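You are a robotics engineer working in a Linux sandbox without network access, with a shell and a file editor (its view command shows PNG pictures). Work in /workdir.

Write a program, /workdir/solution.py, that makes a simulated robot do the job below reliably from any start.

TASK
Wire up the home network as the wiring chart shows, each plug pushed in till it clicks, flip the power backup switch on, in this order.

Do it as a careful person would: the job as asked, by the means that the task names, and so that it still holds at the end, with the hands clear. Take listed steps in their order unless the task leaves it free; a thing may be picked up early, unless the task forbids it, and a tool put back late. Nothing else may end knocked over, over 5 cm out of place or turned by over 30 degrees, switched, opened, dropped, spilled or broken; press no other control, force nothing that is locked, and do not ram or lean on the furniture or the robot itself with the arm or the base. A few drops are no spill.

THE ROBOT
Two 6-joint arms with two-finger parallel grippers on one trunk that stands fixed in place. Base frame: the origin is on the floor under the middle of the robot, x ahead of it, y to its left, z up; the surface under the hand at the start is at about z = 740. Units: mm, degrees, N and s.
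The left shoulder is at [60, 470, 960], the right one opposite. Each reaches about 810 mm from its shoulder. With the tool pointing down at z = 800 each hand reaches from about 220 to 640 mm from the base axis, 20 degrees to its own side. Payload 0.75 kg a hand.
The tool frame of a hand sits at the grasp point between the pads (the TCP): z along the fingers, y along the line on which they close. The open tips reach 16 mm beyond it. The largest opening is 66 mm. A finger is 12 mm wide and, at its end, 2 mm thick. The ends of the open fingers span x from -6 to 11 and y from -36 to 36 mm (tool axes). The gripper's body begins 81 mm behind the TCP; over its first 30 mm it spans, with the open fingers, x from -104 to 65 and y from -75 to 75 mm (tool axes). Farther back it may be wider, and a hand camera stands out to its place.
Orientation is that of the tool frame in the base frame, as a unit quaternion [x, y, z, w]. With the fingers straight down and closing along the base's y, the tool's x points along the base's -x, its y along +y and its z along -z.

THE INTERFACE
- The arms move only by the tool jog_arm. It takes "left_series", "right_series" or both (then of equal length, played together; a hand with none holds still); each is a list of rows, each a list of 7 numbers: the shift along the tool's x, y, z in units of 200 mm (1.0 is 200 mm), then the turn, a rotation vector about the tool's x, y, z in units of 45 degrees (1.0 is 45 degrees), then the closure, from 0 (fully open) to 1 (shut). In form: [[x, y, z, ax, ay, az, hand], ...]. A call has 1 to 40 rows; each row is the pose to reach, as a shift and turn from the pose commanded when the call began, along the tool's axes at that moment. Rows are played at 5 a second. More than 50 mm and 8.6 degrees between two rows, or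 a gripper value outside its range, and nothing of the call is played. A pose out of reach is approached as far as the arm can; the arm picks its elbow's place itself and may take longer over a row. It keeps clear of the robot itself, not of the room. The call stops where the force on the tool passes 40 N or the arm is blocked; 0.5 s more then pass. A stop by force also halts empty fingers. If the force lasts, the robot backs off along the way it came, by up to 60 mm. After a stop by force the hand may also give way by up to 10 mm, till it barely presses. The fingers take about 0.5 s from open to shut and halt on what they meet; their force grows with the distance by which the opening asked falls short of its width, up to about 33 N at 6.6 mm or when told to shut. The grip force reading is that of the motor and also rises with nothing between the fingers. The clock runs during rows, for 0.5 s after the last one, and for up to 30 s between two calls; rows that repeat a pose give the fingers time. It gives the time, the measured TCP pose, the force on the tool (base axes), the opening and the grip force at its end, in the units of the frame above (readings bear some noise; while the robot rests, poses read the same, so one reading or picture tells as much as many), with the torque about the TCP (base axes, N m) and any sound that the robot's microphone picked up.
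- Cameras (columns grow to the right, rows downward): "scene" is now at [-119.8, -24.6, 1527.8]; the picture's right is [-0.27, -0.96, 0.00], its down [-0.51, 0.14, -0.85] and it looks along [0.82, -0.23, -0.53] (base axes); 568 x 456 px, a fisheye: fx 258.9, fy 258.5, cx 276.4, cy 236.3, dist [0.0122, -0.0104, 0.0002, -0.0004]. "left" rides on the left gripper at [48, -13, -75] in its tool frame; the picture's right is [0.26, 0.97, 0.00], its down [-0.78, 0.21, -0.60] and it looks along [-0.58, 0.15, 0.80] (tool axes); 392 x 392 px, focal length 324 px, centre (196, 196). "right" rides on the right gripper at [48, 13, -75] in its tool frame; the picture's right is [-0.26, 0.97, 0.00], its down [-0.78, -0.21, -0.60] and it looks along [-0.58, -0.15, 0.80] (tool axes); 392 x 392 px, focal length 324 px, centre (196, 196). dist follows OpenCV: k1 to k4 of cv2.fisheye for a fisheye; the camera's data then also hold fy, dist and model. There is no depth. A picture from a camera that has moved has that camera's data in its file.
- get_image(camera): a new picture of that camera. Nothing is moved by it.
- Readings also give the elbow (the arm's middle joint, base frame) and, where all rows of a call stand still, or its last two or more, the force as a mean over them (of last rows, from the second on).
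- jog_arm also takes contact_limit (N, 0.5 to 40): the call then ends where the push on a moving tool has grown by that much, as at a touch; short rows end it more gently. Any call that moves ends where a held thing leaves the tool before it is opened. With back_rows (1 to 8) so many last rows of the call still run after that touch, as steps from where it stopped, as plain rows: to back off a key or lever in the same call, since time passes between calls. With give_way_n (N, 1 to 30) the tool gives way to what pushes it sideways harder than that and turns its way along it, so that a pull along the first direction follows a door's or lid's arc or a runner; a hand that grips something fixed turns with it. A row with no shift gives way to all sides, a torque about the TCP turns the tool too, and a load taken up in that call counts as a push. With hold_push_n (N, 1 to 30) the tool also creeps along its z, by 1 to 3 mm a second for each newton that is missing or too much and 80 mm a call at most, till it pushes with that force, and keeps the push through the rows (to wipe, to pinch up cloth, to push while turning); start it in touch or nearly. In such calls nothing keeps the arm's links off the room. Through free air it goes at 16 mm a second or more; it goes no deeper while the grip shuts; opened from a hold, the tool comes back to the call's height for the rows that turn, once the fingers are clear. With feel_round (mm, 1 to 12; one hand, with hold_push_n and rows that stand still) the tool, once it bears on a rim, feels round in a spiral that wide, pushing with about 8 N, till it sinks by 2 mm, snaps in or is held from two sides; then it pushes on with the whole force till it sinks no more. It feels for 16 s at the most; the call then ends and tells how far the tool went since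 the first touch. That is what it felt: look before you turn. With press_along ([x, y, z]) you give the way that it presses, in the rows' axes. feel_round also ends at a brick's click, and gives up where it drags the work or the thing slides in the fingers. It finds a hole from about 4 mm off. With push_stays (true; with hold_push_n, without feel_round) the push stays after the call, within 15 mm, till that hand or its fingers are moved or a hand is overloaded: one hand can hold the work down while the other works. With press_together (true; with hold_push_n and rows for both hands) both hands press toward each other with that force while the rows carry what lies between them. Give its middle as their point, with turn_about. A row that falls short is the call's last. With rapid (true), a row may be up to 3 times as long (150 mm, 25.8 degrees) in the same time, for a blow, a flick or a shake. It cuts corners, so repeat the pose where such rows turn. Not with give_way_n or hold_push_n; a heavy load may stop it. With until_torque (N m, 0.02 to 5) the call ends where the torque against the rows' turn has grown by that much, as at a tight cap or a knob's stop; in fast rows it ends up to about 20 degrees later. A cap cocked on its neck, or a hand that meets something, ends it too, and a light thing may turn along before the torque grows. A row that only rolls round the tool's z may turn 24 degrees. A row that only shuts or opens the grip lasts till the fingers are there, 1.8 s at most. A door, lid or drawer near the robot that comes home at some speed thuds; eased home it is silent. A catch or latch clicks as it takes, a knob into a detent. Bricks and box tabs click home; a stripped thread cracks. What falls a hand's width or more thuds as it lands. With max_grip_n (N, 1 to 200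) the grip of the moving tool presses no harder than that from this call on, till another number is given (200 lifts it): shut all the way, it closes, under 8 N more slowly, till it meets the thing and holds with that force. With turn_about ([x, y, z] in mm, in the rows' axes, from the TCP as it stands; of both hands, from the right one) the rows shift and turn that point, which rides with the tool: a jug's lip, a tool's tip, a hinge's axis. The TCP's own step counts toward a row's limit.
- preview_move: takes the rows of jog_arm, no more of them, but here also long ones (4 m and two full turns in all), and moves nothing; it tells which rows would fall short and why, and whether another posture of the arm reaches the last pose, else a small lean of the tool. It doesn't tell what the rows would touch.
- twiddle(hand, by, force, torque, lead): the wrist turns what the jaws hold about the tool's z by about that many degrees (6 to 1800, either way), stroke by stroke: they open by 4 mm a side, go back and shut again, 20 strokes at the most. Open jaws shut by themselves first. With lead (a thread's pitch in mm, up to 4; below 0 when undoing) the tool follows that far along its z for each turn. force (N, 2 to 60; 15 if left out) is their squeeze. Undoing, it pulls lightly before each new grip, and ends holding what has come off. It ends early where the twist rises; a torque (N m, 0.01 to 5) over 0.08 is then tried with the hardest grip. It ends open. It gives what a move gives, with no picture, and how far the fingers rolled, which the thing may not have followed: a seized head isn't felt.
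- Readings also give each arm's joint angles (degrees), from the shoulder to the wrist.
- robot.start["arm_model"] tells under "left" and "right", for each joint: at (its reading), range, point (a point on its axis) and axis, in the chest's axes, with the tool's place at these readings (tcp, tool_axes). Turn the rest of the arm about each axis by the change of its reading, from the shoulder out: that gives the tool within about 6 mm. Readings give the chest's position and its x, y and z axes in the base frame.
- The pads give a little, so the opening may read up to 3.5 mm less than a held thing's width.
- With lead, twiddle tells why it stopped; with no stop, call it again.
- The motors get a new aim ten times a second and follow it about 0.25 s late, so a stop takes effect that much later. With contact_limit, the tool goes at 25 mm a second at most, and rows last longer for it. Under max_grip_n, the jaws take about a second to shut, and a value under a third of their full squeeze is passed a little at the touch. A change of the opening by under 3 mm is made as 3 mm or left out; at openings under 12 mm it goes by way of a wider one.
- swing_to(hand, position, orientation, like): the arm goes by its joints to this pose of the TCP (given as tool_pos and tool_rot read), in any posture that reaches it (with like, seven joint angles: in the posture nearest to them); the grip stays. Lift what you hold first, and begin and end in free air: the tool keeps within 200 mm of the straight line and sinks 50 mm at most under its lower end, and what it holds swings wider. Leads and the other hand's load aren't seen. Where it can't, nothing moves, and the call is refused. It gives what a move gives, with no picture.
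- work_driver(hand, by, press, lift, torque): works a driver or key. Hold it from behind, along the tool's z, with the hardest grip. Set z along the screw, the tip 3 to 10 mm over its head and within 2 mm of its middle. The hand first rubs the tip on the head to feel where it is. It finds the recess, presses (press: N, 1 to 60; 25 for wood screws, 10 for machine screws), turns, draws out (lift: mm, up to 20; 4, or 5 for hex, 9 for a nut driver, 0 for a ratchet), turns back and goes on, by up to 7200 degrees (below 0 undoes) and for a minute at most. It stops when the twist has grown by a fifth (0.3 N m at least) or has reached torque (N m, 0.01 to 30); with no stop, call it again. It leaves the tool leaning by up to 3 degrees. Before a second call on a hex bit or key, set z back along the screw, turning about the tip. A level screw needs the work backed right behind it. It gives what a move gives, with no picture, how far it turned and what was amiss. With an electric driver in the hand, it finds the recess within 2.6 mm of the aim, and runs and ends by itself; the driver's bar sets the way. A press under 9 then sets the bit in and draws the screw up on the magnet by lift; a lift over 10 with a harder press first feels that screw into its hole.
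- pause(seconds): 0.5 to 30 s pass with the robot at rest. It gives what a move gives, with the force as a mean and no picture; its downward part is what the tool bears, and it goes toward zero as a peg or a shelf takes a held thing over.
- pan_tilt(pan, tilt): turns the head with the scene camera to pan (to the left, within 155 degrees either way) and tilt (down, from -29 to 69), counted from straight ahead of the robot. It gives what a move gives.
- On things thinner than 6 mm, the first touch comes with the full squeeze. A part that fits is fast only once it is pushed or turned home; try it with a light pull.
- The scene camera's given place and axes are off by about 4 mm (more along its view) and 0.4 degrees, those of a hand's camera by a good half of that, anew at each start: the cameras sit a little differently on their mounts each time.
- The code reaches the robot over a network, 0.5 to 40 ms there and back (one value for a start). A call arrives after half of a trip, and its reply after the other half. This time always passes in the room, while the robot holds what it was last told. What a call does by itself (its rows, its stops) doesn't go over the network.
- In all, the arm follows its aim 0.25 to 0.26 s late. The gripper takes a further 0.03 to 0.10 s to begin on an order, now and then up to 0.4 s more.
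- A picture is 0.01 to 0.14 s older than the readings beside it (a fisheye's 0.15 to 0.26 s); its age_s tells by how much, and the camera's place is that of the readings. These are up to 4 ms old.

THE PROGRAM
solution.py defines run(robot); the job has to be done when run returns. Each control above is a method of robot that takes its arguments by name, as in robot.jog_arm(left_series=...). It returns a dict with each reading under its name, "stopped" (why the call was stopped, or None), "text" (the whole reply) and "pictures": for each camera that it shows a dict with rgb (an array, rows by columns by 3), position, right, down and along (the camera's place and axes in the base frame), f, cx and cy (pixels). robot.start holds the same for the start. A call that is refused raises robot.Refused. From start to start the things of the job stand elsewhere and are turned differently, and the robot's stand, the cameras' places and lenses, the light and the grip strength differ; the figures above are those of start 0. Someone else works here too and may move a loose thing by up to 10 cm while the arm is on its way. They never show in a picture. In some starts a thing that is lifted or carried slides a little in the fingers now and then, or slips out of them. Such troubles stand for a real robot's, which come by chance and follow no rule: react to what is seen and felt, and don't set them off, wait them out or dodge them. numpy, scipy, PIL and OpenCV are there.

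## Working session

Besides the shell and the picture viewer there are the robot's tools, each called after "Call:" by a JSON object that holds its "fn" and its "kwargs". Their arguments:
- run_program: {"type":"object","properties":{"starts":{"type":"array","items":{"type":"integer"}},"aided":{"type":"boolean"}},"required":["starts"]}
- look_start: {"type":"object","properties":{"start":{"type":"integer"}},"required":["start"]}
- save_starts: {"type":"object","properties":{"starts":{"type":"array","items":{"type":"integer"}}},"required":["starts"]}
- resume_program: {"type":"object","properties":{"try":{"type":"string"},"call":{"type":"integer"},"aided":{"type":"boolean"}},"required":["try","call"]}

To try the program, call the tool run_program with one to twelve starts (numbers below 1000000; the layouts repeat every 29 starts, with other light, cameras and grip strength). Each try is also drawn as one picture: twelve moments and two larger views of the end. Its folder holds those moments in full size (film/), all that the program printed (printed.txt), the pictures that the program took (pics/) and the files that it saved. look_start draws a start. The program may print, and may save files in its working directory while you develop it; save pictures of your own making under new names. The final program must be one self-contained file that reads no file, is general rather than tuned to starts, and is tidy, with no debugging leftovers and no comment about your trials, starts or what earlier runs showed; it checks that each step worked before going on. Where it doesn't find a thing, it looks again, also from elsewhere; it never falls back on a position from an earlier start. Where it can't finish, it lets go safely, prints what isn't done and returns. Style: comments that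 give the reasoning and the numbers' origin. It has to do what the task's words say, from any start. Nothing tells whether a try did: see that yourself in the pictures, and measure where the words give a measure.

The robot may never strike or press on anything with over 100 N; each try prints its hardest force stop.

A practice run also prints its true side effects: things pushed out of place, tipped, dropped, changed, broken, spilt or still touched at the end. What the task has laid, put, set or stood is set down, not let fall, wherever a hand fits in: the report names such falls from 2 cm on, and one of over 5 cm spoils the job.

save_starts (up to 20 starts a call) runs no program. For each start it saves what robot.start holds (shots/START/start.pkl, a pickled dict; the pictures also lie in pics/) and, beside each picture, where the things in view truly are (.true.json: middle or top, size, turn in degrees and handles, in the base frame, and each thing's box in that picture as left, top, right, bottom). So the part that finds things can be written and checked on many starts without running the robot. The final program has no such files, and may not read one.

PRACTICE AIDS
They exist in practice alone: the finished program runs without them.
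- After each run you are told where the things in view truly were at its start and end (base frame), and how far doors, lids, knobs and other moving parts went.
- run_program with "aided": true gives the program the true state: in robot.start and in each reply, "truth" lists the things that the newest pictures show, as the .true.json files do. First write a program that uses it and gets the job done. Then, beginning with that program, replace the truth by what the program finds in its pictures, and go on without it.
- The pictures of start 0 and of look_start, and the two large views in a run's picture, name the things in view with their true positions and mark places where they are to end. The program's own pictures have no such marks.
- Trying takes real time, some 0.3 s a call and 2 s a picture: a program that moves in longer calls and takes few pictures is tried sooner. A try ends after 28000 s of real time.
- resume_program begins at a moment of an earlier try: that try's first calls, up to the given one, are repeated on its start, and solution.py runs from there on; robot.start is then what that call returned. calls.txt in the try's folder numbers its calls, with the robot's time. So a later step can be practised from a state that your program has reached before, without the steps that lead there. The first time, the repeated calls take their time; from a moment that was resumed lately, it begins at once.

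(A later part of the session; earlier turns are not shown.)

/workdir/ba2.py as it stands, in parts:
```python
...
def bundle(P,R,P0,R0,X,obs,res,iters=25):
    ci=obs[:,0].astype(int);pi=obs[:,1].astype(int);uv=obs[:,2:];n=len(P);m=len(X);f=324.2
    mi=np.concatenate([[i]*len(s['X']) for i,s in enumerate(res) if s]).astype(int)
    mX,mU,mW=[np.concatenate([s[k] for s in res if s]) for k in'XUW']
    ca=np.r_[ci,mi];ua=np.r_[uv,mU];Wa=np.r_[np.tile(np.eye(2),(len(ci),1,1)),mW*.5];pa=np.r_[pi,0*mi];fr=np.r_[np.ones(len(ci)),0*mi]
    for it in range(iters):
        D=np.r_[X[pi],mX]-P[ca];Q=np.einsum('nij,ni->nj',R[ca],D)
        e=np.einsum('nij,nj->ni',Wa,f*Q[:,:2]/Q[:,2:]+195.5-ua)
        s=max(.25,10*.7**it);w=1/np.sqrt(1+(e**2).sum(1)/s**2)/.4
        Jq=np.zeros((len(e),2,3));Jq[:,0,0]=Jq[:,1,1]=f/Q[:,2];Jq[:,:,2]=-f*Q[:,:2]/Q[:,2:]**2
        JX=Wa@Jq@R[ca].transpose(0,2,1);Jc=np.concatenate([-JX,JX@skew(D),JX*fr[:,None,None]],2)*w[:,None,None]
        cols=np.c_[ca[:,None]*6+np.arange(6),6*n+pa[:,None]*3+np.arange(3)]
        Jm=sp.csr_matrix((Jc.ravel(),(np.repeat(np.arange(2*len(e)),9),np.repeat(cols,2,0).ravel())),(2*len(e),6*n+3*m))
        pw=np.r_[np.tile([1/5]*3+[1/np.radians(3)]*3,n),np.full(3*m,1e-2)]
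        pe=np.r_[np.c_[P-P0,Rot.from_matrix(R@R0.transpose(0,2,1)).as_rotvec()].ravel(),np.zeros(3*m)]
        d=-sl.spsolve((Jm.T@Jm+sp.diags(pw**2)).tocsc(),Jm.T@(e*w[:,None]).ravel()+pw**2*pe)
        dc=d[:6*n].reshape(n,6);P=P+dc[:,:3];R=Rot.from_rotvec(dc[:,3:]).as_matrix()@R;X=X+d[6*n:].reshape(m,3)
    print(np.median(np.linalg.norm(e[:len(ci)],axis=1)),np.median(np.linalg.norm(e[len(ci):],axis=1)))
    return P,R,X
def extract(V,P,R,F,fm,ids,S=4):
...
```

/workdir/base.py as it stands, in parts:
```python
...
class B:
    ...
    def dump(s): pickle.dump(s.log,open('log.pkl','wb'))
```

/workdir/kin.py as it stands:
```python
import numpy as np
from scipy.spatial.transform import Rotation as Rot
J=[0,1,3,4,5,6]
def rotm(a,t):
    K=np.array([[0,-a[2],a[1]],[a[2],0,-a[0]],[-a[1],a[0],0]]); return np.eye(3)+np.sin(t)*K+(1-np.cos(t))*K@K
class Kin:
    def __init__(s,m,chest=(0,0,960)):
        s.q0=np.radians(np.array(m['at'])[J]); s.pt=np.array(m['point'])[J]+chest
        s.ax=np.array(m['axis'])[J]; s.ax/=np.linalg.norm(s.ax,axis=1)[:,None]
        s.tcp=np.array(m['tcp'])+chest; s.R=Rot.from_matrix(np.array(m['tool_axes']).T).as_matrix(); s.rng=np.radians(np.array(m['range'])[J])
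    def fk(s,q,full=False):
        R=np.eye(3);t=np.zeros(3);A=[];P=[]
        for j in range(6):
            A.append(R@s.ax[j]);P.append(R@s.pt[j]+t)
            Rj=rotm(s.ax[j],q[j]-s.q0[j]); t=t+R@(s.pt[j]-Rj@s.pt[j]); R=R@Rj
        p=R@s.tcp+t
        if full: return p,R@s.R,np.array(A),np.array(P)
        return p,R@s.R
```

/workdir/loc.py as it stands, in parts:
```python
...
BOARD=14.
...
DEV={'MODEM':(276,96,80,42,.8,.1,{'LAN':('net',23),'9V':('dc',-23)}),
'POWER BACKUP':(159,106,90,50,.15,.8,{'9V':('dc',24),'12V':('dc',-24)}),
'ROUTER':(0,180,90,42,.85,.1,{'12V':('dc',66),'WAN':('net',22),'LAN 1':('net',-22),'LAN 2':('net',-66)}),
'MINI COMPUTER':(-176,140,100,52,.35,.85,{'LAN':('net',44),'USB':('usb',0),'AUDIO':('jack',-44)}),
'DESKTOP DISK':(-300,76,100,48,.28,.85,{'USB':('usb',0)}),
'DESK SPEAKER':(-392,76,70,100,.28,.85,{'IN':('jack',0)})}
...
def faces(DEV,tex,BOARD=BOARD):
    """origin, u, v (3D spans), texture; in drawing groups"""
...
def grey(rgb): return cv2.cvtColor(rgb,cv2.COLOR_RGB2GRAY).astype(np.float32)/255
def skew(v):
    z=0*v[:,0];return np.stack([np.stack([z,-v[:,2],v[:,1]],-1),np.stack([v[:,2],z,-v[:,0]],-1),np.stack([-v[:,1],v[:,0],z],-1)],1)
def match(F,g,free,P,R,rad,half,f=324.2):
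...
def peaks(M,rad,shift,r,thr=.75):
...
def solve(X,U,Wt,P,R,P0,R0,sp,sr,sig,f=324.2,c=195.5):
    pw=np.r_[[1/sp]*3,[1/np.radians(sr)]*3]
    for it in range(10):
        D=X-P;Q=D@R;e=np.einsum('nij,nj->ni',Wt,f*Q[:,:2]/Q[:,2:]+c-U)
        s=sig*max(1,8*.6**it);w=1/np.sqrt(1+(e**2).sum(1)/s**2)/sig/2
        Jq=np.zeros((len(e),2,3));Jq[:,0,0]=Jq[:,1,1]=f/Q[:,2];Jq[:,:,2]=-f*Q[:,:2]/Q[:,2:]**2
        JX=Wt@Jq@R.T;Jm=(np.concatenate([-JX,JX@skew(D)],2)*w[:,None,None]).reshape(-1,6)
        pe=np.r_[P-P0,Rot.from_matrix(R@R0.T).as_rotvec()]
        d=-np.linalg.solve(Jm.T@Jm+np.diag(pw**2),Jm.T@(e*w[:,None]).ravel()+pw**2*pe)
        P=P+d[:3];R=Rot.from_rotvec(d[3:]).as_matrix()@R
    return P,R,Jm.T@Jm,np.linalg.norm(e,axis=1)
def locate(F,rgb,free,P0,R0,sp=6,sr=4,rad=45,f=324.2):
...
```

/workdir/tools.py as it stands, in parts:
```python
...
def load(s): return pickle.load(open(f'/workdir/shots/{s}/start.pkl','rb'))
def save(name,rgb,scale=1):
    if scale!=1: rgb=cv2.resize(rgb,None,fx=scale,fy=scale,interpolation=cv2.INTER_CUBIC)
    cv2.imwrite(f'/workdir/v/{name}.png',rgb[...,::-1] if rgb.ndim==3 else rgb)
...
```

Call:
{"fn": "run_program", "kwargs": {"starts": [1,4,7,14], "aided": true}}

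```text
start 1: the program ran to its end; ended at 236 s after 214 calls; force stops 0; side effects: none; picture: runs/006_start1/film.png
truly, at the start (base frame, mm): yellow network lead middle [300.0, 190.0, 743.0]; yellow network plug middle [422.0, 249.0, 746.0], turned -78.0 degrees; yellow network plug middle [435.0, 188.0, 746.0], turned -78.0 degrees; orange power lead middle [364.0, 115.0, 743.0]; orange power plug middle [456.0, 150.0, 746.0], turned -87.0 degrees; orange power plug middle [459.0, 88.0, 746.0], turned -87.0 degrees; black power lead middle [386.0, 343.0, 743.0]; black power plug middle [469.0, 396.0, 746.0], turned -76.0 degrees; black power plug middle [484.0, 336.0, 746.0], turned -76.0 degrees; blue network lead middle [330.0, -161.0, 743.0]; blue network plug middle [441.0, -163.0, 746.0], turned -107.0 degrees; blue network plug middle [422.0, -222.0, 746.0], turned -107.0 degrees; purple usb lead middle [392.0, -340.0, 743.0]; purple usb plug middle [475.0, -270.0, 745.0], turned -66.0 degrees; purple usb plug middle [500.0, -327.0, 745.0], turned -66.0 degrees; green audio lead middle [304.0, -13.0, 743.0]
truly, at the end (base frame, mm): yellow network lead middle [300.0, 190.0, 743.0]; yellow network plug middle [422.0, 249.0, 746.0], turned -78.0 degrees; orange power lead middle [364.0, 115.0, 743.0]; black power lead middle [386.0, 343.0, 743.0]; black power plug middle [469.0, 396.0, 746.0], turned -76.0 degrees; black power plug middle [484.0, 336.0, 746.0], turned -76.0 degrees; blue network lead middle [330.0, -161.0, 743.0]; purple usb lead middle [392.0, -340.0, 743.0]; purple usb plug middle [500.0, -327.0, 745.0], turned -66.0 degrees; green audio lead middle [301.0, -12.0, 743.0]; memory module middle [400.0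, -615.0, 769.0], turned -90.0 degrees; memory module middle [444.0, -615.0, 769.0], turned -90.0 degrees; blue tape gun middle [412.0, 614.0, 769.0], turned 10.0 degrees; network card middle [484.0, -612.0, 778.0], turned -90.0 degrees; graphics card middle [540.0, -614.0, 782.0], turned -90.0 degrees; slotted foam holder middle [518.0, -615.0, 754.0], turned -90.0 degrees
truly, parts that move: power backup switch turns from -11 (shut) to 11 (open) degrees: -11 at the start, -11 to -11 on the way, -11 at the end
1798384876.1267796 1798384973.081058

start 4: the program ran to its end; ended at 240 s after 214 calls; force stops 0; side effects: none; picture: runs/006_start4/film.png
truly, at the start (base frame, mm): yellow network lead middle [364.0, 279.0, 743.0]; yellow network plug middle [499.0, 272.0, 746.0], turned -107.0 degrees; yellow network plug middle [481.0, 212.0, 746.0], turned -107.0 degrees; orange power lead middle [345.0, 115.0, 743.0]; orange power plug middle [443.0, 132.0, 746.0], turned -98.0 degrees; orange power plug middle [434.0, 70.0, 746.0], turned -98.0 degrees; black power lead middle [339.0, 360.0, 743.0]; black power plug middle [438.0, 369.0, 746.0], turned -103.0 degrees; black power plug middle [424.0, 309.0, 746.0], turned -103.0 degrees; blue network lead middle [276.0, -151.0, 743.0]; blue network plug middle [385.0, -137.0, 746.0], turned -99.0 degrees; blue network plug middle [375.0, -199.0, 746.0], turned -99.0 degrees; purple usb lead middle [324.0, -280.0, 743.0]; purple usb plug middle [427.0, -246.0, 745.0], turned -88.0 degrees; purple usb plug middle [429.0, -308.0, 745.0], turned -88.0 degrees; green audio lead middle [328.0, -17.0, 743.0]
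truly, at the end (base frame, mm): yellow network lead middle [364.0, 279.0, 743.0]; yellow network plug middle [499.0, 272.0, 746.0], turned -107.0 degrees; yellow network plug middle [481.0, 212.0, 746.0], turned -107.0 degrees; orange power lead middle [345.0, 115.0, 743.0]; black power lead middle [339.0, 360.0, 743.0]; black power plug middle [438.0, 369.0, 746.0], turned -103.0 degrees; black power plug middle [424.0, 309.0, 746.0], turned -103.0 degrees; blue network lead middle [276.0, -151.0, 743.0]; blue network plug middle [375.0, -199.0, 746.0], turned -99.0 degrees; purple usb lead middle [324.0, -280.0, 743.0]; purple usb plug middle [427.0, -246.0, 745.0], turned -88.0 degrees; purple usb plug middle [429.0, -308.0, 745.0], turned -88.0 degrees; green audio lead middle [328.0, -17.0, 743.0]; memory module middle [400.0, -615.0, 769.0], turned -90.0 degrees; memory module middle [444.0, -615.0, 769.0], turned -90.0 degrees; blue tape gun middle [412.0, 614.0, 769.0], turned 10.0 degrees
truly, parts that move: power backup switch turns from -11 (shut) to 11 (open) degrees: -11 at the start, -11 to -11 on the way, -11 at the end
1798384875.7401426 1798384973.1068754

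start 7: the program ran to its end; ended at 239 s after 214 calls; force stops 0; side effects: none; picture: runs/006_start7/film.png
truly, at the start (base frame, mm): yellow network lead middle [376.0, 317.0, 743.0]; yellow network plug middle [503.0, 276.0, 746.0], turned -120.0 degrees; yellow network plug middle [472.0, 222.0, 746.0], turned -119.0 degrees; orange power lead middle [323.0, 87.0, 745.0]; orange power plug middle [413.0, 126.0, 746.0], turned -86.0 degrees; orange power plug middle [419.0, 63.0, 746.0], turned -85.0 degrees; black power lead middle [300.0, 279.0, 744.0]; black power plug middle [383.0, 333.0, 746.0], turned -82.0 degrees; black power plug middle [402.0, 241.0, 746.0], turned -95.0 degrees; blue network lead middle [413.0, -137.0, 743.0]; blue network plug middle [520.0, -111.0, 746.0], turned -93.0 degrees; blue network plug middle [517.0, -173.0, 746.0], turned -92.0 degrees; purple usb lead middle [256.0, -278.0, 743.0]; purple usb plug middle [361.0, -251.0, 745.0], turned -92.0 degrees; purple usb plug middle [358.0, -313.0, 745.0], turned -92.0 degrees; green audio lead middle [362.0, 32.0, 743.0]
truly, at the end (base frame, mm): yellow network lead middle [376.0, 317.0, 743.0]; yellow network plug middle [503.0, 276.0, 746.0], turned -120.0 degrees; yellow network plug middle [472.0, 222.0, 746.0], turned -119.0 degrees; orange power lead middle [323.0, 87.0, 745.0]; black power lead middle [300.0, 279.0, 744.0]; black power plug middle [383.0, 333.0, 746.0], turned -82.0 degrees; blue network lead middle [413.0, -137.0, 743.0]; purple usb lead middle [256.0, -278.0, 743.0]; purple usb plug middle [361.0, -251.0, 745.0], turned -92.0 degrees; purple usb plug middle [358.0, -313.0, 745.0], turned -92.0 degrees; green audio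 lead middle [362.0, 32.0, 743.0]; memory module middle [400.0, -615.0, 769.0], turned -90.0 degrees; memory module middle [444.0, -615.0, 769.0], turned -90.0 degrees; blue tape gun middle [412.0, 614.0, 769.0], turned 10.0 degrees; network card middle [484.0, -612.0, 778.0], turned -90.0 degrees; graphics card middle [540.0, -614.0, 782.0], turned -90.0 degrees
truly, parts that move: power backup switch turns from -11 (shut) to 11 (open) degrees: -11 at the start, -11 to -11 on the way, -11 at the end
1798384876.3461294 1798384972.9730206

start 14: the program ran to its end; ended at 237 s after 214 calls; force stops 0; side effects: none; picture: runs/006_start14/film.png
truly, at the start (base frame, mm): yellow network lead middle [366.0, 152.0, 743.0]; yellow network plug middle [501.0, 181.0, 746.0], turned -97.0 degrees; yellow network plug middle [492.0, 119.0, 746.0], turned -97.0 degrees; orange power lead middle [436.0, 98.0, 749.0]; orange power plug middle [498.0, 24.0, 746.0], turned -124.0 degrees; black power lead middle [294.0, 212.0, 743.0]; black power plug middle [377.0, 265.0, 746.0], turned -76.0 degrees; black power plug middle [393.0, 205.0, 746.0], turned -76.0 degrees; blue network lead middle [329.0, -226.0, 743.0]; blue network plug middle [436.0, -253.0, 746.0], turned -120.0 degrees; blue network plug middle [405.0, -306.0, 746.0], turned -120.0 degrees; purple usb lead middle [364.0, -437.0, 743.0]; green audio lead middle [268.0, -41.0, 743.0]; green audio plug middle [379.0, 8.0, 745.0], turned -81.0 degrees; green audio plug middle [388.0, -54.0, 745.0], turned -81.0 degrees; power backup switch middle [606.0, 145.0, 811.0], turned to -11.0 degrees (shut -11.0, open 11.0)
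truly, at the end (base frame, mm): yellow network lead middle [366.0, 152.0, 743.0]; yellow network plug middle [501.0, 181.0, 746.0], turned -97.0 degrees; orange power lead middle [436.0, 98.0, 749.0]; black power lead middle [294.0, 212.0, 743.0]; blue network lead middle [329.0, -226.0, 743.0]; blue network plug middle [436.0, -253.0, 746.0], turned -120.0 degrees; blue network plug middle [405.0, -306.0, 746.0], turned -120.0 degrees; purple usb lead middle [364.0, -437.0, 743.0]; purple usb plug middle [449.0, -369.0, 745.0], turned -68.0 degrees; purple usb plug middle [472.0, -427.0, 745.0], turned -68.0 degrees; green audio lead middle [268.0, -41.0, 743.0]; blue tape gun middle [412.0, 514.0, 769.0], turned 10.0 degrees; memory module middle [400.0, -715.0, 769.0], turned -90.0 degrees; memory module middle [444.0, -715.0, 769.0], turned -90.0 degrees; network card middle [484.0, -712.0, 778.0], turned -90.0 degrees
truly, parts that move: power backup switch turns from -11 (shut) to 11 (open) degrees: -11 at the start, -11 to -11 on the way, -11 at the end; brown carton back top flap turns from 90 (shut) to 0 (open) degrees: 0 at the start, 0 to 0 on the way, 0 at the end; brown carton back wall turns from 90 (shut) to 0 (open) degrees: 178 at the start, 178 to 178 on the way, 178 at the end; brown carton back bottom flap turns from 90 (shut) to 0 (open) degrees: 0 at the start, 0 to 0 on the way, 0 at the end; brown carton right top flap turns from 90 (shut) to 0 (open) degrees: -0 at the start, -0 to -0 on the way, -0 at the end
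1798384875.5702584 1798384973.0695014
```

```bash
cd /workdir; ls runs; df -h . | tail -1
```

```text
002_start1
003_start0
004_start0
005_start0
006_start1
006_start14
006_start4
006_start7
/dev/vda        252G  1.9G   80G   3% /
```

```bash
cd /workdir; cat > vec.py <<'E'
import numpy as np, cv2
# advance, left, right, strokes; cap height 100; ~ marks a Bezier control point
GLYPHS={
'A':(105,3,102,'13,-3 52,108|53,108 92,-3|26,33 79,33'),
'B':(105,10,99,'20,0 20,100|20,92 56,92 ~82,92 82,72 ~82,52 56,52 20,52|58,52 ~88,52 88,30 ~88,8 58,8 20,8'),
'C':(105,6,101,'89,72 ~82,93 56,93 ~17,93 17,50 ~17,7 56,7 ~81,7 91,30'),
'D':(105,10,99,'20,0 20,100|20,92 48,92 ~88,92 88,50 ~88,8 50,8 20,8'),
'E':(97,10,90,'20,0 20,100|20,92 90,92|20,51 78,51|20,8 90,8'),
'I':(40,10,31,'20,0 20,100'),
'K':(105,10,104,'20,0 20,100|26,42 90,104|50,58 94,-4'),
'L':(89,10,84,'20,0 20,100|20,8 90,8'),
'M':(121,10,111,'19,0 19,100|27,100 60,0 94,100|102,100 102,0'),
'N':(105,10,95,'19,0 19,100|24,100 82,0|86,0 86,100'),
'O':(113,6,107,'56,93 ~17,93 17,50 ~17,7 56,7 ~96,7 96,50 ~96,93 56,93'),
'P':(97,10,92,'20,0 20,100|20,92 53,92 ~81,92 81,68 ~81,43 54,43 20,43'),
'R':(105,10,102,'20,0 20,100|20,92 58,92 ~85,92 85,69 ~85,46 58,46 20,46|62,46 92,-3'),
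'S':(97,4,91,'78,77 ~74,93 49,93 ~19,93 19,73 ~19,58 49,52 ~81,46 81,28 ~81,7 48,7 ~20,7 15,24'),
'T':(89,2,87,'44,0 44,100|0,92 90,92'),
'U':(105,9,96,'19,100 19,40 ~19,7 52,7 ~86,7 86,40 86,100'),
'V':(97,1,96,'11,103 48,-3 86,103'),
'W':(137,0,137,'10,103 38,-3 68,103 99,-3 127,103'),
'1':(81,9,77,'44,0 44,100|42,95 14,77|5,7 80,7'),
'2':(81,5,75,'16,76 ~19,93 41,93 ~64,93 64,72 ~64,60 42,43 ~20,27 14,7 80,7'),
'9':(81,5,75,'65,62 ~60,41 38,41 ~15,41 15,67 ~15,93 39,93 ~65,93 65,51 ~65,7 39,7 ~22,7 18,19'),
' ':(40,0,0,'')}
def lettering(text):
    cols=[]
    for ch in text:
        adv,l,r,strokes=GLYPHS[ch]
        im=np.zeros((130,adv),np.uint8)
        for st in filter(None,strokes.split('|')):
            pts=[];ctl=None
            for tok in st.split():
                p=np.array(tok.lstrip('~').split(','),float)
                if tok[0]=='~': ctl=p
                elif ctl is None: pts.append(p)
                else:
                    a=pts[-1];pts+=[(1-t)**2*a+2*t*(1-t)*ctl+t*t*p for t in np.linspace(0,1,9)[1:]];ctl=None
            pts=np.array(pts)*[1,-1.3]+[-.5,129.5]
            cv2.polylines(im,[np.round(pts*8).astype(np.int32)],False,1,20,shift=3)
        im[:,:l]=0;im[:,r:]=0;cols.append(im)
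    im=np.hstack(cols);x=np.flatnonzero(im.any(0))
    return im[:,x[0]:x[-1]+1].astype(np.float32)
S=4
def paint(t,alpha,u,v,w,h,g):
    """alpha covers w x h mm round (u,v), mm from the top left corner"""
    a=cv2.resize(alpha,(max(2,round(w*S*2)),max(2,round(h*S*2))),interpolation=cv2.INTER_AREA)
    a=cv2.GaussianBlur(cv2.copyMakeBorder(a,4,4,4,4,0),(0,0),.8)
    sx,sy=w*S/(a.shape[1]-8),h*S/(a.shape[0]-8)
    M=np.array([[sx,0,u*S-.5-sx*(a.shape[1]-1)/2],[0,sy,v*S-.5-sy*(a.shape[0]-1)/2]])
    t+=(g-t)*cv2.warpAffine(a,M,t.shape[::-1])
DISC=(np.hypot(*np.mgrid[-99.5:100,-99.5:100])<100).astype(np.float32);RECT=np.ones((8,8),np.float32)
HOLE={'net':(12.7,9.0,RECT),'usb':(13,5.5,RECT),'dc':(6.5,6.5,DISC),'jack':(4.5,4.5,DISC)}
from loc import DEV
for n,d in zip(DEV,(90,100,110,116,120,80)): DEV[n]=DEV[n][:2]+(d,)+DEV[n][3:]
TOP={'MODEM':[('MODEM',26.7,14.)],'POWER BACKUP':[('POWER',33.3,13.3),('BACKUP',13.5,13.3)],'ROUTER':[('ROUTER',33,22.9)],
'MINI COMPUTER':[('MINI',37.5,14.),('COMPUTER',16.5,14.)],'DESKTOP DISK':[('DESKTOP',36,9.9),('DISK',21,9.9)],'DESK SPEAKER':[('DESK',29,9.3),('SPEAKER',16,9.3)]}
def elements():
    E=[]
    for n,(y,w,d,h,g,ink,so) in DEV.items():
        for t,x,c in TOP[n]: E.append([n,'top',t,0.,x,c])
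        for t,(k,sy) in so.items():
            E.append([n,'front',t,sy,35.5,7.55 if t=='AUDIO' else 8.95]);E.append([n,'front',k,sy,20.,1.])
    E.append(['DESK SPEAKER','front','cone',0,70,1.])
    return E
def textures(E,DEV):
    tex={}
    for n,(y,w,d,h,g,ink,so) in DEV.items():
        tex[n,'front']=np.full((round(h*S),w*S),g*.75,np.float32);tex[n,'top']=np.full((round(d*S),w*S),g*1.05,np.float32)
    for n,face,t,y,z,c in E:
        T=tex[n,face];u=T.shape[1]/S/2-y;v=T.shape[0]/S-z;ink=DEV[n][5]
        if t in HOLE:
            w,h,a=HOLE[t];paint(T,a,u,v,w*c+1.5,h*c+1.5,.45);paint(T,a,u,v,w*c,h*c,.12)
        elif t=='cone': paint(T,DISC,u,v,50*c,50*c,.08);paint(T,DISC,u,v,15*c,15*c,.2)
        else:
            a=lettering(t);paint(T,a,u,v,a.shape[1]*c/100,c,ink*(.75 if face=='front' else 1))
    return tex
if __name__=='__main__':
    from tools import save
    tex=textures(elements(),DEV)
    im=np.zeros((240*4,770*4),np.float32)
    for n,(y,w,d,h,g,*_) in DEV.items():
        u=int((330-y-w/2)*4);im[520-d*4:520,u:u+w*4]=tex[n,'top'];im[524:524+h*4,u:u+w*4]=tex[n,'front']
    save('a',(im.clip(0,1)*255).astype(np.uint8),.6)
E
python3 vec.py
cat > data.py <<'E'
from tools import *
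from kin import *
YOFF={0:0,1:0,2:-100,3:-50,4:0,5:0,6:0,7:0,8:0,9:0,10:0,11:100,12:50,13:0,14:-100,15:0,16:0,17:-50,18:0,19:100}
def views(run):
    L=pickle.load(open(f'/workdir/runs/{run}/log.pkl','rb'));V=[];last=prev=L[0][2]
    for n,k,r in L:
        if 'left_tool_pos' in r: prev,last=last,r
        if n=='get_image' and k['camera']!='scene':
            h=k['camera'];c=r['pictures'][h]
            V.append(dict(run=run,h=h,rgb=c['rgb'],P=np.array(c['position']),R=Rot.from_matrix(np.array([c['right'],c['down'],c['along']]).T).as_matrix(),
              q=np.radians(np.array(last[h+'_joint angles'])[J]),qp=np.radians(np.array(prev[h+'_joint angles'])[J]),tp=np.array(last[h+'_tool_pos']),tR=Rot.from_quat(last[h+'_tool_rot']).as_matrix(),w=last[h+'_grip_width'],
              F=np.r_[last[h+'_force'],last[h+'_torque']],truth=r.get('truth'),K=Kin(L[0][2]['arm_model'][h])))
    return V
E
cat > loc1.py <<'E'
import sys
from data import *
from loc import *
import vec
cv2.setNumThreads(1)
np.set_printoptions(precision=2,suppress=True,linewidth=160)
fm=pickle.load(open('sfm0.pkl','rb'))[4];fm={h:cv2.dilate(m,np.ones((15,15))) for h,m in fm.items()}
F=faces(DEV,vec.textures(vec.elements(),DEV))
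for run in sys.argv[1:]:
    V=views(run);O=np.array([548,86+YOFF[int(run.split('start')[1])],740.]);res=[]
    for i,v in enumerate(V):
        s=locate(F,v['rgb'],fm[v['h']]==0,v['P']-O,v['R']) if v['w']>60 else None;res.append(s)
    pickle.dump(res,open(f'runs/{run}/loc.pkl','wb'))
    print(run,[(s['e']<.5).sum() if s else 0 for s in res])
E
(python3 loc1.py 006_start1 006_start4 > l1.txt & python3 loc1.py 006_start7 006_start14 > l2.txt; wait); sed 's/np.int64//g;s/[()]//g' l1.txt l2.txt
```

```text
006_start1 [60, 19, 110, 49, 65, 100, 149, 95, 190, 68, 230, 223, 93, 118, 144, 253, 192, 103, 170, 174, 220, 78, 68, 56, 119, 157, 151, 156, 182, 241, 205, 145, 98, 85, 81, 76, 109, 96, 95, 116, 74, 89, 100, 60, 78, 0, 0, 0, 0, 0, 0, 0, 87, 74, 72, 77, 67, 95, 74, 82, 125, 60, 105, 131, 139, 75, 107, 168, 118, 195, 204, 163, 108, 113, 112, 169, 159, 178, 85, 67, 157, 131, 155, 65, 124, 67, 98, 111, 86, 92, 98, 97, 97, 36, 81, 0, 75, 0, 0, 0, 0, 0, 0, 0]
006_start4 [117, 92, 128, 121, 168, 162, 80, 52, 125, 127, 115, 112, 150, 42, 224, 155, 163, 201, 116, 104, 100, 113, 88, 76, 198, 163, 127, 224, 128, 179, 152, 160, 131, 148, 145, 149, 76, 61, 166, 98, 62, 155, 84, 100, 89, 0, 0, 0, 0, 0, 0, 0, 12, 46, 49, 74, 102, 99, 115, 140, 111, 134, 101, 116, 76, 106, 153, 111, 134, 145, 184, 204, 100, 151, 192, 212, 157, 156, 64, 138, 124, 156, 156, 147, 126, 169, 72, 65, 56, 73, 66, 72, 20, 108, 52, 12, 66, 0, 0, 0, 0, 0, 0, 0]
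006_start7 [87, 103, 122, 127, 121, 128, 93, 54, 107, 167, 52, 109, 67, 124, 201, 155, 206, 129, 125, 216, 67, 116, 111, 212, 134, 219, 240, 78, 96, 107, 145, 134, 121, 131, 109, 144, 111, 141, 72, 162, 140, 125, 133, 41, 77, 0, 0, 0, 0, 0, 0, 0, 89, 74, 121, 120, 119, 132, 109, 82, 108, 116, 142, 129, 127, 127, 63, 194, 171, 105, 102, 147, 117, 111, 121, 245, 107, 157, 176, 149, 150, 96, 166, 150, 144, 117, 106, 94, 97, 78, 53, 125, 105, 69, 113, 74, 64, 0, 0, 0, 0, 0, 0, 0]
006_start14 [0, 0, 47, 112, 0, 160, 98, 124, 125, 74, 91, 109, 135, 79, 165, 198, 121, 148, 173, 112, 171, 122, 119, 151, 169, 134, 151, 141, 186, 162, 60, 106, 90, 66, 126, 52, 80, 94, 96, 110, 0, 45, 66, 0, 44, 0, 0, 0, 0, 0, 0, 0, 115, 71, 83, 66, 83, 100, 114, 104, 82, 88, 186, 73, 119, 159, 117, 97, 54, 99, 144, 162, 198, 233, 231, 137, 51, 232, 158, 103, 125, 178, 135, 153, 123, 137, 154, 134, 112, 93, 129, 82, 99, 80, 118, 56, 79, 0, 0, 0, 0, 0, 0, 0]
```

View /workdir/v/a.png

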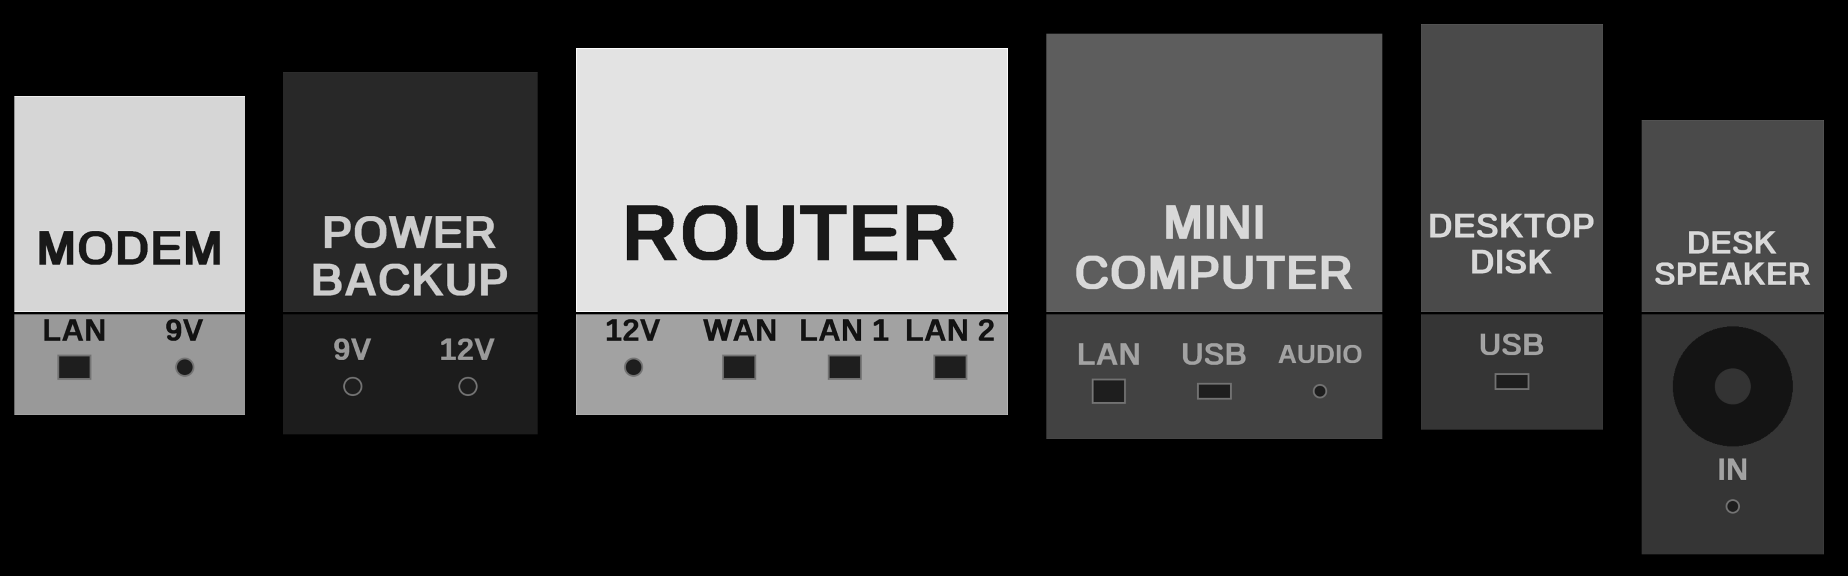

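```bash
cd /workdir; python3 - <<'E'
import re
s=open('vec.py').read()
s=s.replace("E.append([n,'top',t,0.,x,c])","E.append([n,'top',t,0.,x,c,lettering(t).shape[1]*c/100*(.92 if n in('POWER BACKUP',) else .95 if n in('DESKTOP DISK','MINI COMPUTER') else 1)])")
s=s.replace("E.append([n,'front',t,sy,35.5,7.55 if t=='AUDIO' else 8.95]);E.append([n,'front',k,sy,20.,1.])","c=7.55 if t=='AUDIO' else 8.8;E.append([n,'front',t,sy,35.5,c,lettering(t).shape[1]*c/100]);E.append([n,'front',k,sy,20.,HOLE[k][1],HOLE[k][0]])")
s=s.replace("'cone',0,70,1.]","'cone',0,70,50.,50.]").replace("for n,face,t,y,z,c in E","for n,face,t,y,z,c,w in E")
s=s.replace("w,h,a=HOLE[t];paint(T,a,u,v,w*c+1.5,h*c+1.5,.45);paint(T,a,u,v,w*c,h*c,.12)","a=HOLE[t][2];paint(T,a,u,v,w+1.5,c+1.5,.45);paint(T,a,u,v,w,c,.12)")
s=s.replace("50*c,50*c,.08);paint(T,DISC,u,v,15*c,15*c","w,c,.08);paint(T,DISC,u,v,.3*w,.3*c").replace("a.shape[1]*c/100,c,ink","w,c,ink")
open('vec.py','w').write(s)
E
cat > ba3.py <<'E'
import sys
from data import *
from loc import *
import vec, ba2
from multiprocessing import Pool
import scipy.sparse as sp, scipy.sparse.linalg as sl
cv2.setNumThreads(1)
np.set_printoptions(precision=2,suppress=True,linewidth=160)
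fm=pickle.load(open('sfm0.pkl','rb'))[4];fm={h:cv2.dilate(m,np.ones((15,15))) for h,m in fm.items()}
V=[]
for run in('006_start1','006_start4','006_start7','006_start14'):
    O=np.array([548,86+YOFF[int(run.split('start')[1])],740.])
    for v,s in zip(views(run),pickle.load(open(f'runs/{run}/loc.pkl','rb'))):
        if s and (s['e']<.5).sum()>60: v['P0']=v['P']-O;v['Pe'],v['Re']=s['P'],s['R'];V.append(v)
E=vec.elements()
if os.path.exists('model.pkl'): E,D=pickle.load(open('model.pkl','rb'));DEV.update(D)
names=list(DEV)
def one(i):
    v=V[i];return peaks(match(F,grey(v['rgb']),fm[v['h']]==0,v['Pe'],v['Re'],4,8),4,(0,0),4)
for outer in range(int(sys.argv[1])):
    F=faces(DEV,vec.textures(E,DEV))
    with Pool(2) as p: M=p.map(one,range(len(V)))
    ob=[]
    for i,(X,U,W,K) in enumerate(M):
        for x,u,w,k in zip(X,U,W,K):
            if not k or k[0]=='board': continue
            a=x[1]-DEV[k[0]][0];b=x[0] if k[1]=='top' else x[2]-BOARD
            for j,e in enumerate(E):
                if (e[0],e[1])==k and abs(a-e[3])<e[6]/2+1.5 and abs(b-e[4])<e[5]/2+1.5:
                    if k[1]=='front' and b>DEV[k[0]][3]-5: break
                    B=np.zeros((3,5));ax=0 if k[1]=='top' else 2
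                    B[1,0]=1;B[ax,1]=1;B[ax,2]=np.clip((b-e[4])/e[5],-.5,.5);B[1,3]=np.clip((a-e[3])/e[6],-.5,.5);B[2,4]=k[1]=='top'
                    ob.append((i,j,names.index(k[0]),x,u,w,B));break
    ci,ei,di,X,U,W,B=[np.array(a) for a in zip(*ob)]
    n=len(V);m=len(E);P=np.array([v['Pe'] for v in V]);R=np.array([v['Re'] for v in V]);P0=np.array([v['P0'] for v in V]);R0=np.array([v['R'] for v in V]);th=np.zeros(4*m+6);f=324.2
    pc=np.c_[ei[:,None]*4+np.arange(4),4*m+di]
    tw=np.full((m,4),.1)
    for j,e in enumerate(E):
        if e[2] in vec.HOLE:
            tw[j,1]=1e3
            if e[0] in('ROUTER','MINI COMPUTER'): tw[j,0]=1e3
    for it in range(10):
        D=X+np.einsum('nij,nj->ni',B,th[pc])-P[ci];Q=np.einsum('nij,ni->nj',R[ci],D)
        e=np.einsum('nij,nj->ni',W,f*Q[:,:2]/Q[:,2:]+195.5-U)
        s=max(.3,3*.6**it);w=1/np.sqrt(1+(e**2).sum(1)/s**2)/.5
        Jq=np.zeros((len(e),2,3));Jq[:,0,0]=Jq[:,1,1]=f/Q[:,2];Jq[:,:,2]=-f*Q[:,:2]/Q[:,2:]**2
        JX=W@Jq@R[ci].transpose(0,2,1);Jc=np.concatenate([-JX,JX@skew(D),JX@B],2)*w[:,None,None]
        cols=np.c_[ci[:,None]*6+np.arange(6),6*n+pc]
        Jm=sp.csr_matrix((Jc.ravel(),(np.repeat(np.arange(2*len(e)),11),np.repeat(cols,2,0).ravel())),(2*len(e),6*n+4*m+6))
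        pw=np.r_[np.tile([1/6]*3+[1/np.radians(4)]*3,n),tw.ravel(),[.1]*6]
        pe=np.r_[np.c_[P-P0,Rot.from_matrix(R@R0.transpose(0,2,1)).as_rotvec()].ravel(),th]
        d=-sl.spsolve((Jm.T@Jm+sp.diags(pw**2)).tocsc(),Jm.T@(e*w[:,None]).ravel()+pw**2*pe)
        dc=d[:6*n].reshape(n,6);P+=dc[:,:3];R=Rot.from_rotvec(dc[:,3:]).as_matrix()@R;th+=d[6*n:]
    print(len(e),np.median(np.linalg.norm(e,axis=1)),th[-6:],np.abs(th).max())
    for j,a in enumerate(E):
        for k in range(4): a[3+k]+=th[4*j+k]
    for k,nm in enumerate(names): DEV[nm]=DEV[nm][:3]+(DEV[nm][3]+th[4*m+k],)+DEV[nm][4:]
    for i,v in enumerate(V): v['Pe'],v['Re']=P[i],R[i];v['n']=((ci==i)&(np.linalg.norm(e,axis=1)<.4)).sum();Ji=Jm[:,6*i:6*i+6];v['I']=(Ji.T@Ji).toarray()
for a in E: print(a[:3],np.array(a[3:]),round(a[6]/a[5]*100/vec.lettering(a[2]).shape[1],3) if a[2].upper()==a[2] else '')
print({n:round(DEV[n][3],2) for n in DEV})
pickle.dump((E,DEV),open('model.pkl','wb'))
pickle.dump([{k:v[k] for k in v if k!='rgb'} for v in V],open('poses.pkl','wb'))
D2={n:(a[0],a[1]+8,130,a[3])+a[4:] for n,a in DEV.items()}
ids=[i for i,v in enumerate(V) if v['n']>40][::3]
T=ba2.extract([(v['h'],{'pictures':{v['h']:v}}) for v in V],P,R,faces(D2,{}),fm,ids)
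im=np.zeros((240*4,780*4),np.float32)
for n,(y,w,d,h,g,*_) in D2.items():
    u=int((330-y-w/2)*4);im[:520,u:u+w*4]=T[n,'top']*max(g*.8,.25);t=T[n,'front'];im[524:524+len(t),u:u+w*4]=t*max(g*.8,.25)
for k in range(0,130,10): im[520-k*4,::8]=1
save('a',(im.clip(0,1)*255).astype(np.uint8),.6)
E
rm -f model.pkl; time python3 ba3.py 3
```

```text
22388 0.09461448055216351 [ 1.07  0.3   1.14 -1.58 -1.63 -1.01] 6.822124635264213
23247 0.06770625025938681 [ 0.08 -0.   -0.01 -0.08 -0.02 -0.11] 0.30802330850032095
23163 0.06630702372364884 [-0.04 -0.01  0.    0.03  0.    0.01] 0.15482416552886763
['MODEM', 'top', 'MODEM'] [ 5.12 26.64 13.93 75.47] 1.009
['MODEM', 'front', 'LAN'] [29.19 36.2   8.25 24.64] 1.07
['MODEM', 'front', 'net'] [29.15 20.    9.23 13.02] 
['MODEM', 'front', '9V'] [-19.31  36.27   8.06  14.54] 1.048
['MODEM', 'front', 'dc'] [-19.15  20.     6.57   6.55] 
['POWER BACKUP', 'top', 'POWER'] [ 1.17 33.49 12.68 66.13] 0.973
['POWER BACKUP', 'top', 'BACKUP'] [ 1.32 14.21 12.6  74.71] 0.977
['POWER BACKUP', 'front', '9V'] [26.4  36.39  8.72 14.74] 0.983
['POWER BACKUP', 'front', 'dc'] [26.53 20.    6.61  6.54] 
['POWER BACKUP', 'front', '12V'] [-23.91  36.29   8.89  21.72] 0.98
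['POWER BACKUP', 'front', 'dc'] [-23.68  20.     6.69   6.48] 
['ROUTER', 'top', 'ROUTER'] [ -0.67  32.41  22.86 138.18] 1.006
['ROUTER', 'front', '12V'] [65.9 36.2  8.2 21.6] 1.058
['ROUTER', 'front', 'dc'] [66.   20.    6.49  6.52] 
['ROUTER', 'front', 'WAN'] [22.61 36.15  8.16 28.73] 1.045
['ROUTER', 'front', 'net'] [22.   20.    9.17 12.92] 
['ROUTER', 'front', 'LAN 1'] [-22.08  36.23   7.88  33.91] 1.06
['ROUTER', 'front', 'net'] [-22.    20.     9.19  12.97] 
['ROUTER', 'front', 'LAN 2'] [-66.29  36.27   7.91  33.76] 1.057
['ROUTER', 'front', 'net'] [-66.    20.     9.2   12.98] 
['MINI COMPUTER', 'top', 'MINI'] [ 0.27 39.31 13.7  37.99] 0.966
['MINI COMPUTER', 'top', 'COMPUTER'] [ -0.02  18.23  13.4  109.01] 0.99
['MINI COMPUTER', 'front', 'LAN'] [44.45 36.36  8.95 24.62] 0.987
['MINI COMPUTER', 'front', 'net'] [44.   20.    8.8  12.91] 
['MINI COMPUTER', 'front', 'USB'] [ 0.06 36.45  8.68 24.86] 0.981
['MINI COMPUTER', 'front', 'usb'] [-0.   20.    5.59 12.99] 
['MINI COMPUTER', 'front', 'AUDIO'] [-43.92  36.41   7.61  34.64] 0.992
['MINI COMPUTER', 'front', 'jack'] [-44.    20.     4.82   4.16] 
['DESKTOP DISK', 'top', 'DESKTOP'] [-1.74 35.68  9.39 61.77] 0.957
['DESKTOP DISK', 'top', 'DISK'] [-1.88 21.43  9.33 30.3 ] 0.969
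['DESKTOP DISK', 'front', 'USB'] [-1.66 36.41  8.55 24.94] 0.998
['DESKTOP DISK', 'front', 'usb'] [-1.74 20.    5.54 13.09] 
['DESK SPEAKER', 'top', 'DESK'] [-2.43 25.66  9.15 32.68] 0.911
['DESK SPEAKER', 'top', 'SPEAKER'] [-2.15 12.59  8.96 57.68] 0.926
['DESK SPEAKER', 'front', 'IN'] [-2.12 36.49  9.2  11.22] 0.976
['DESK SPEAKER', 'front', 'jack'] [-2.38 20.    4.61  4.55] 
['DESK SPEAKER', 'front', 'cone'] [-2.22 69.77 50.4  50.51] 
{'MODEM': np.float64(43.11), 'POWER BACKUP': np.float64(50.28), 'ROUTER': np.float64(43.14), 'MINI COMPUTER': np.float64(50.36), 'DESKTOP DISK': np.float64(46.35), 'DESK SPEAKER': np.float64(98.89)}
real	1m38.798s
user	2m35.291s
sys	0m3.496s
```

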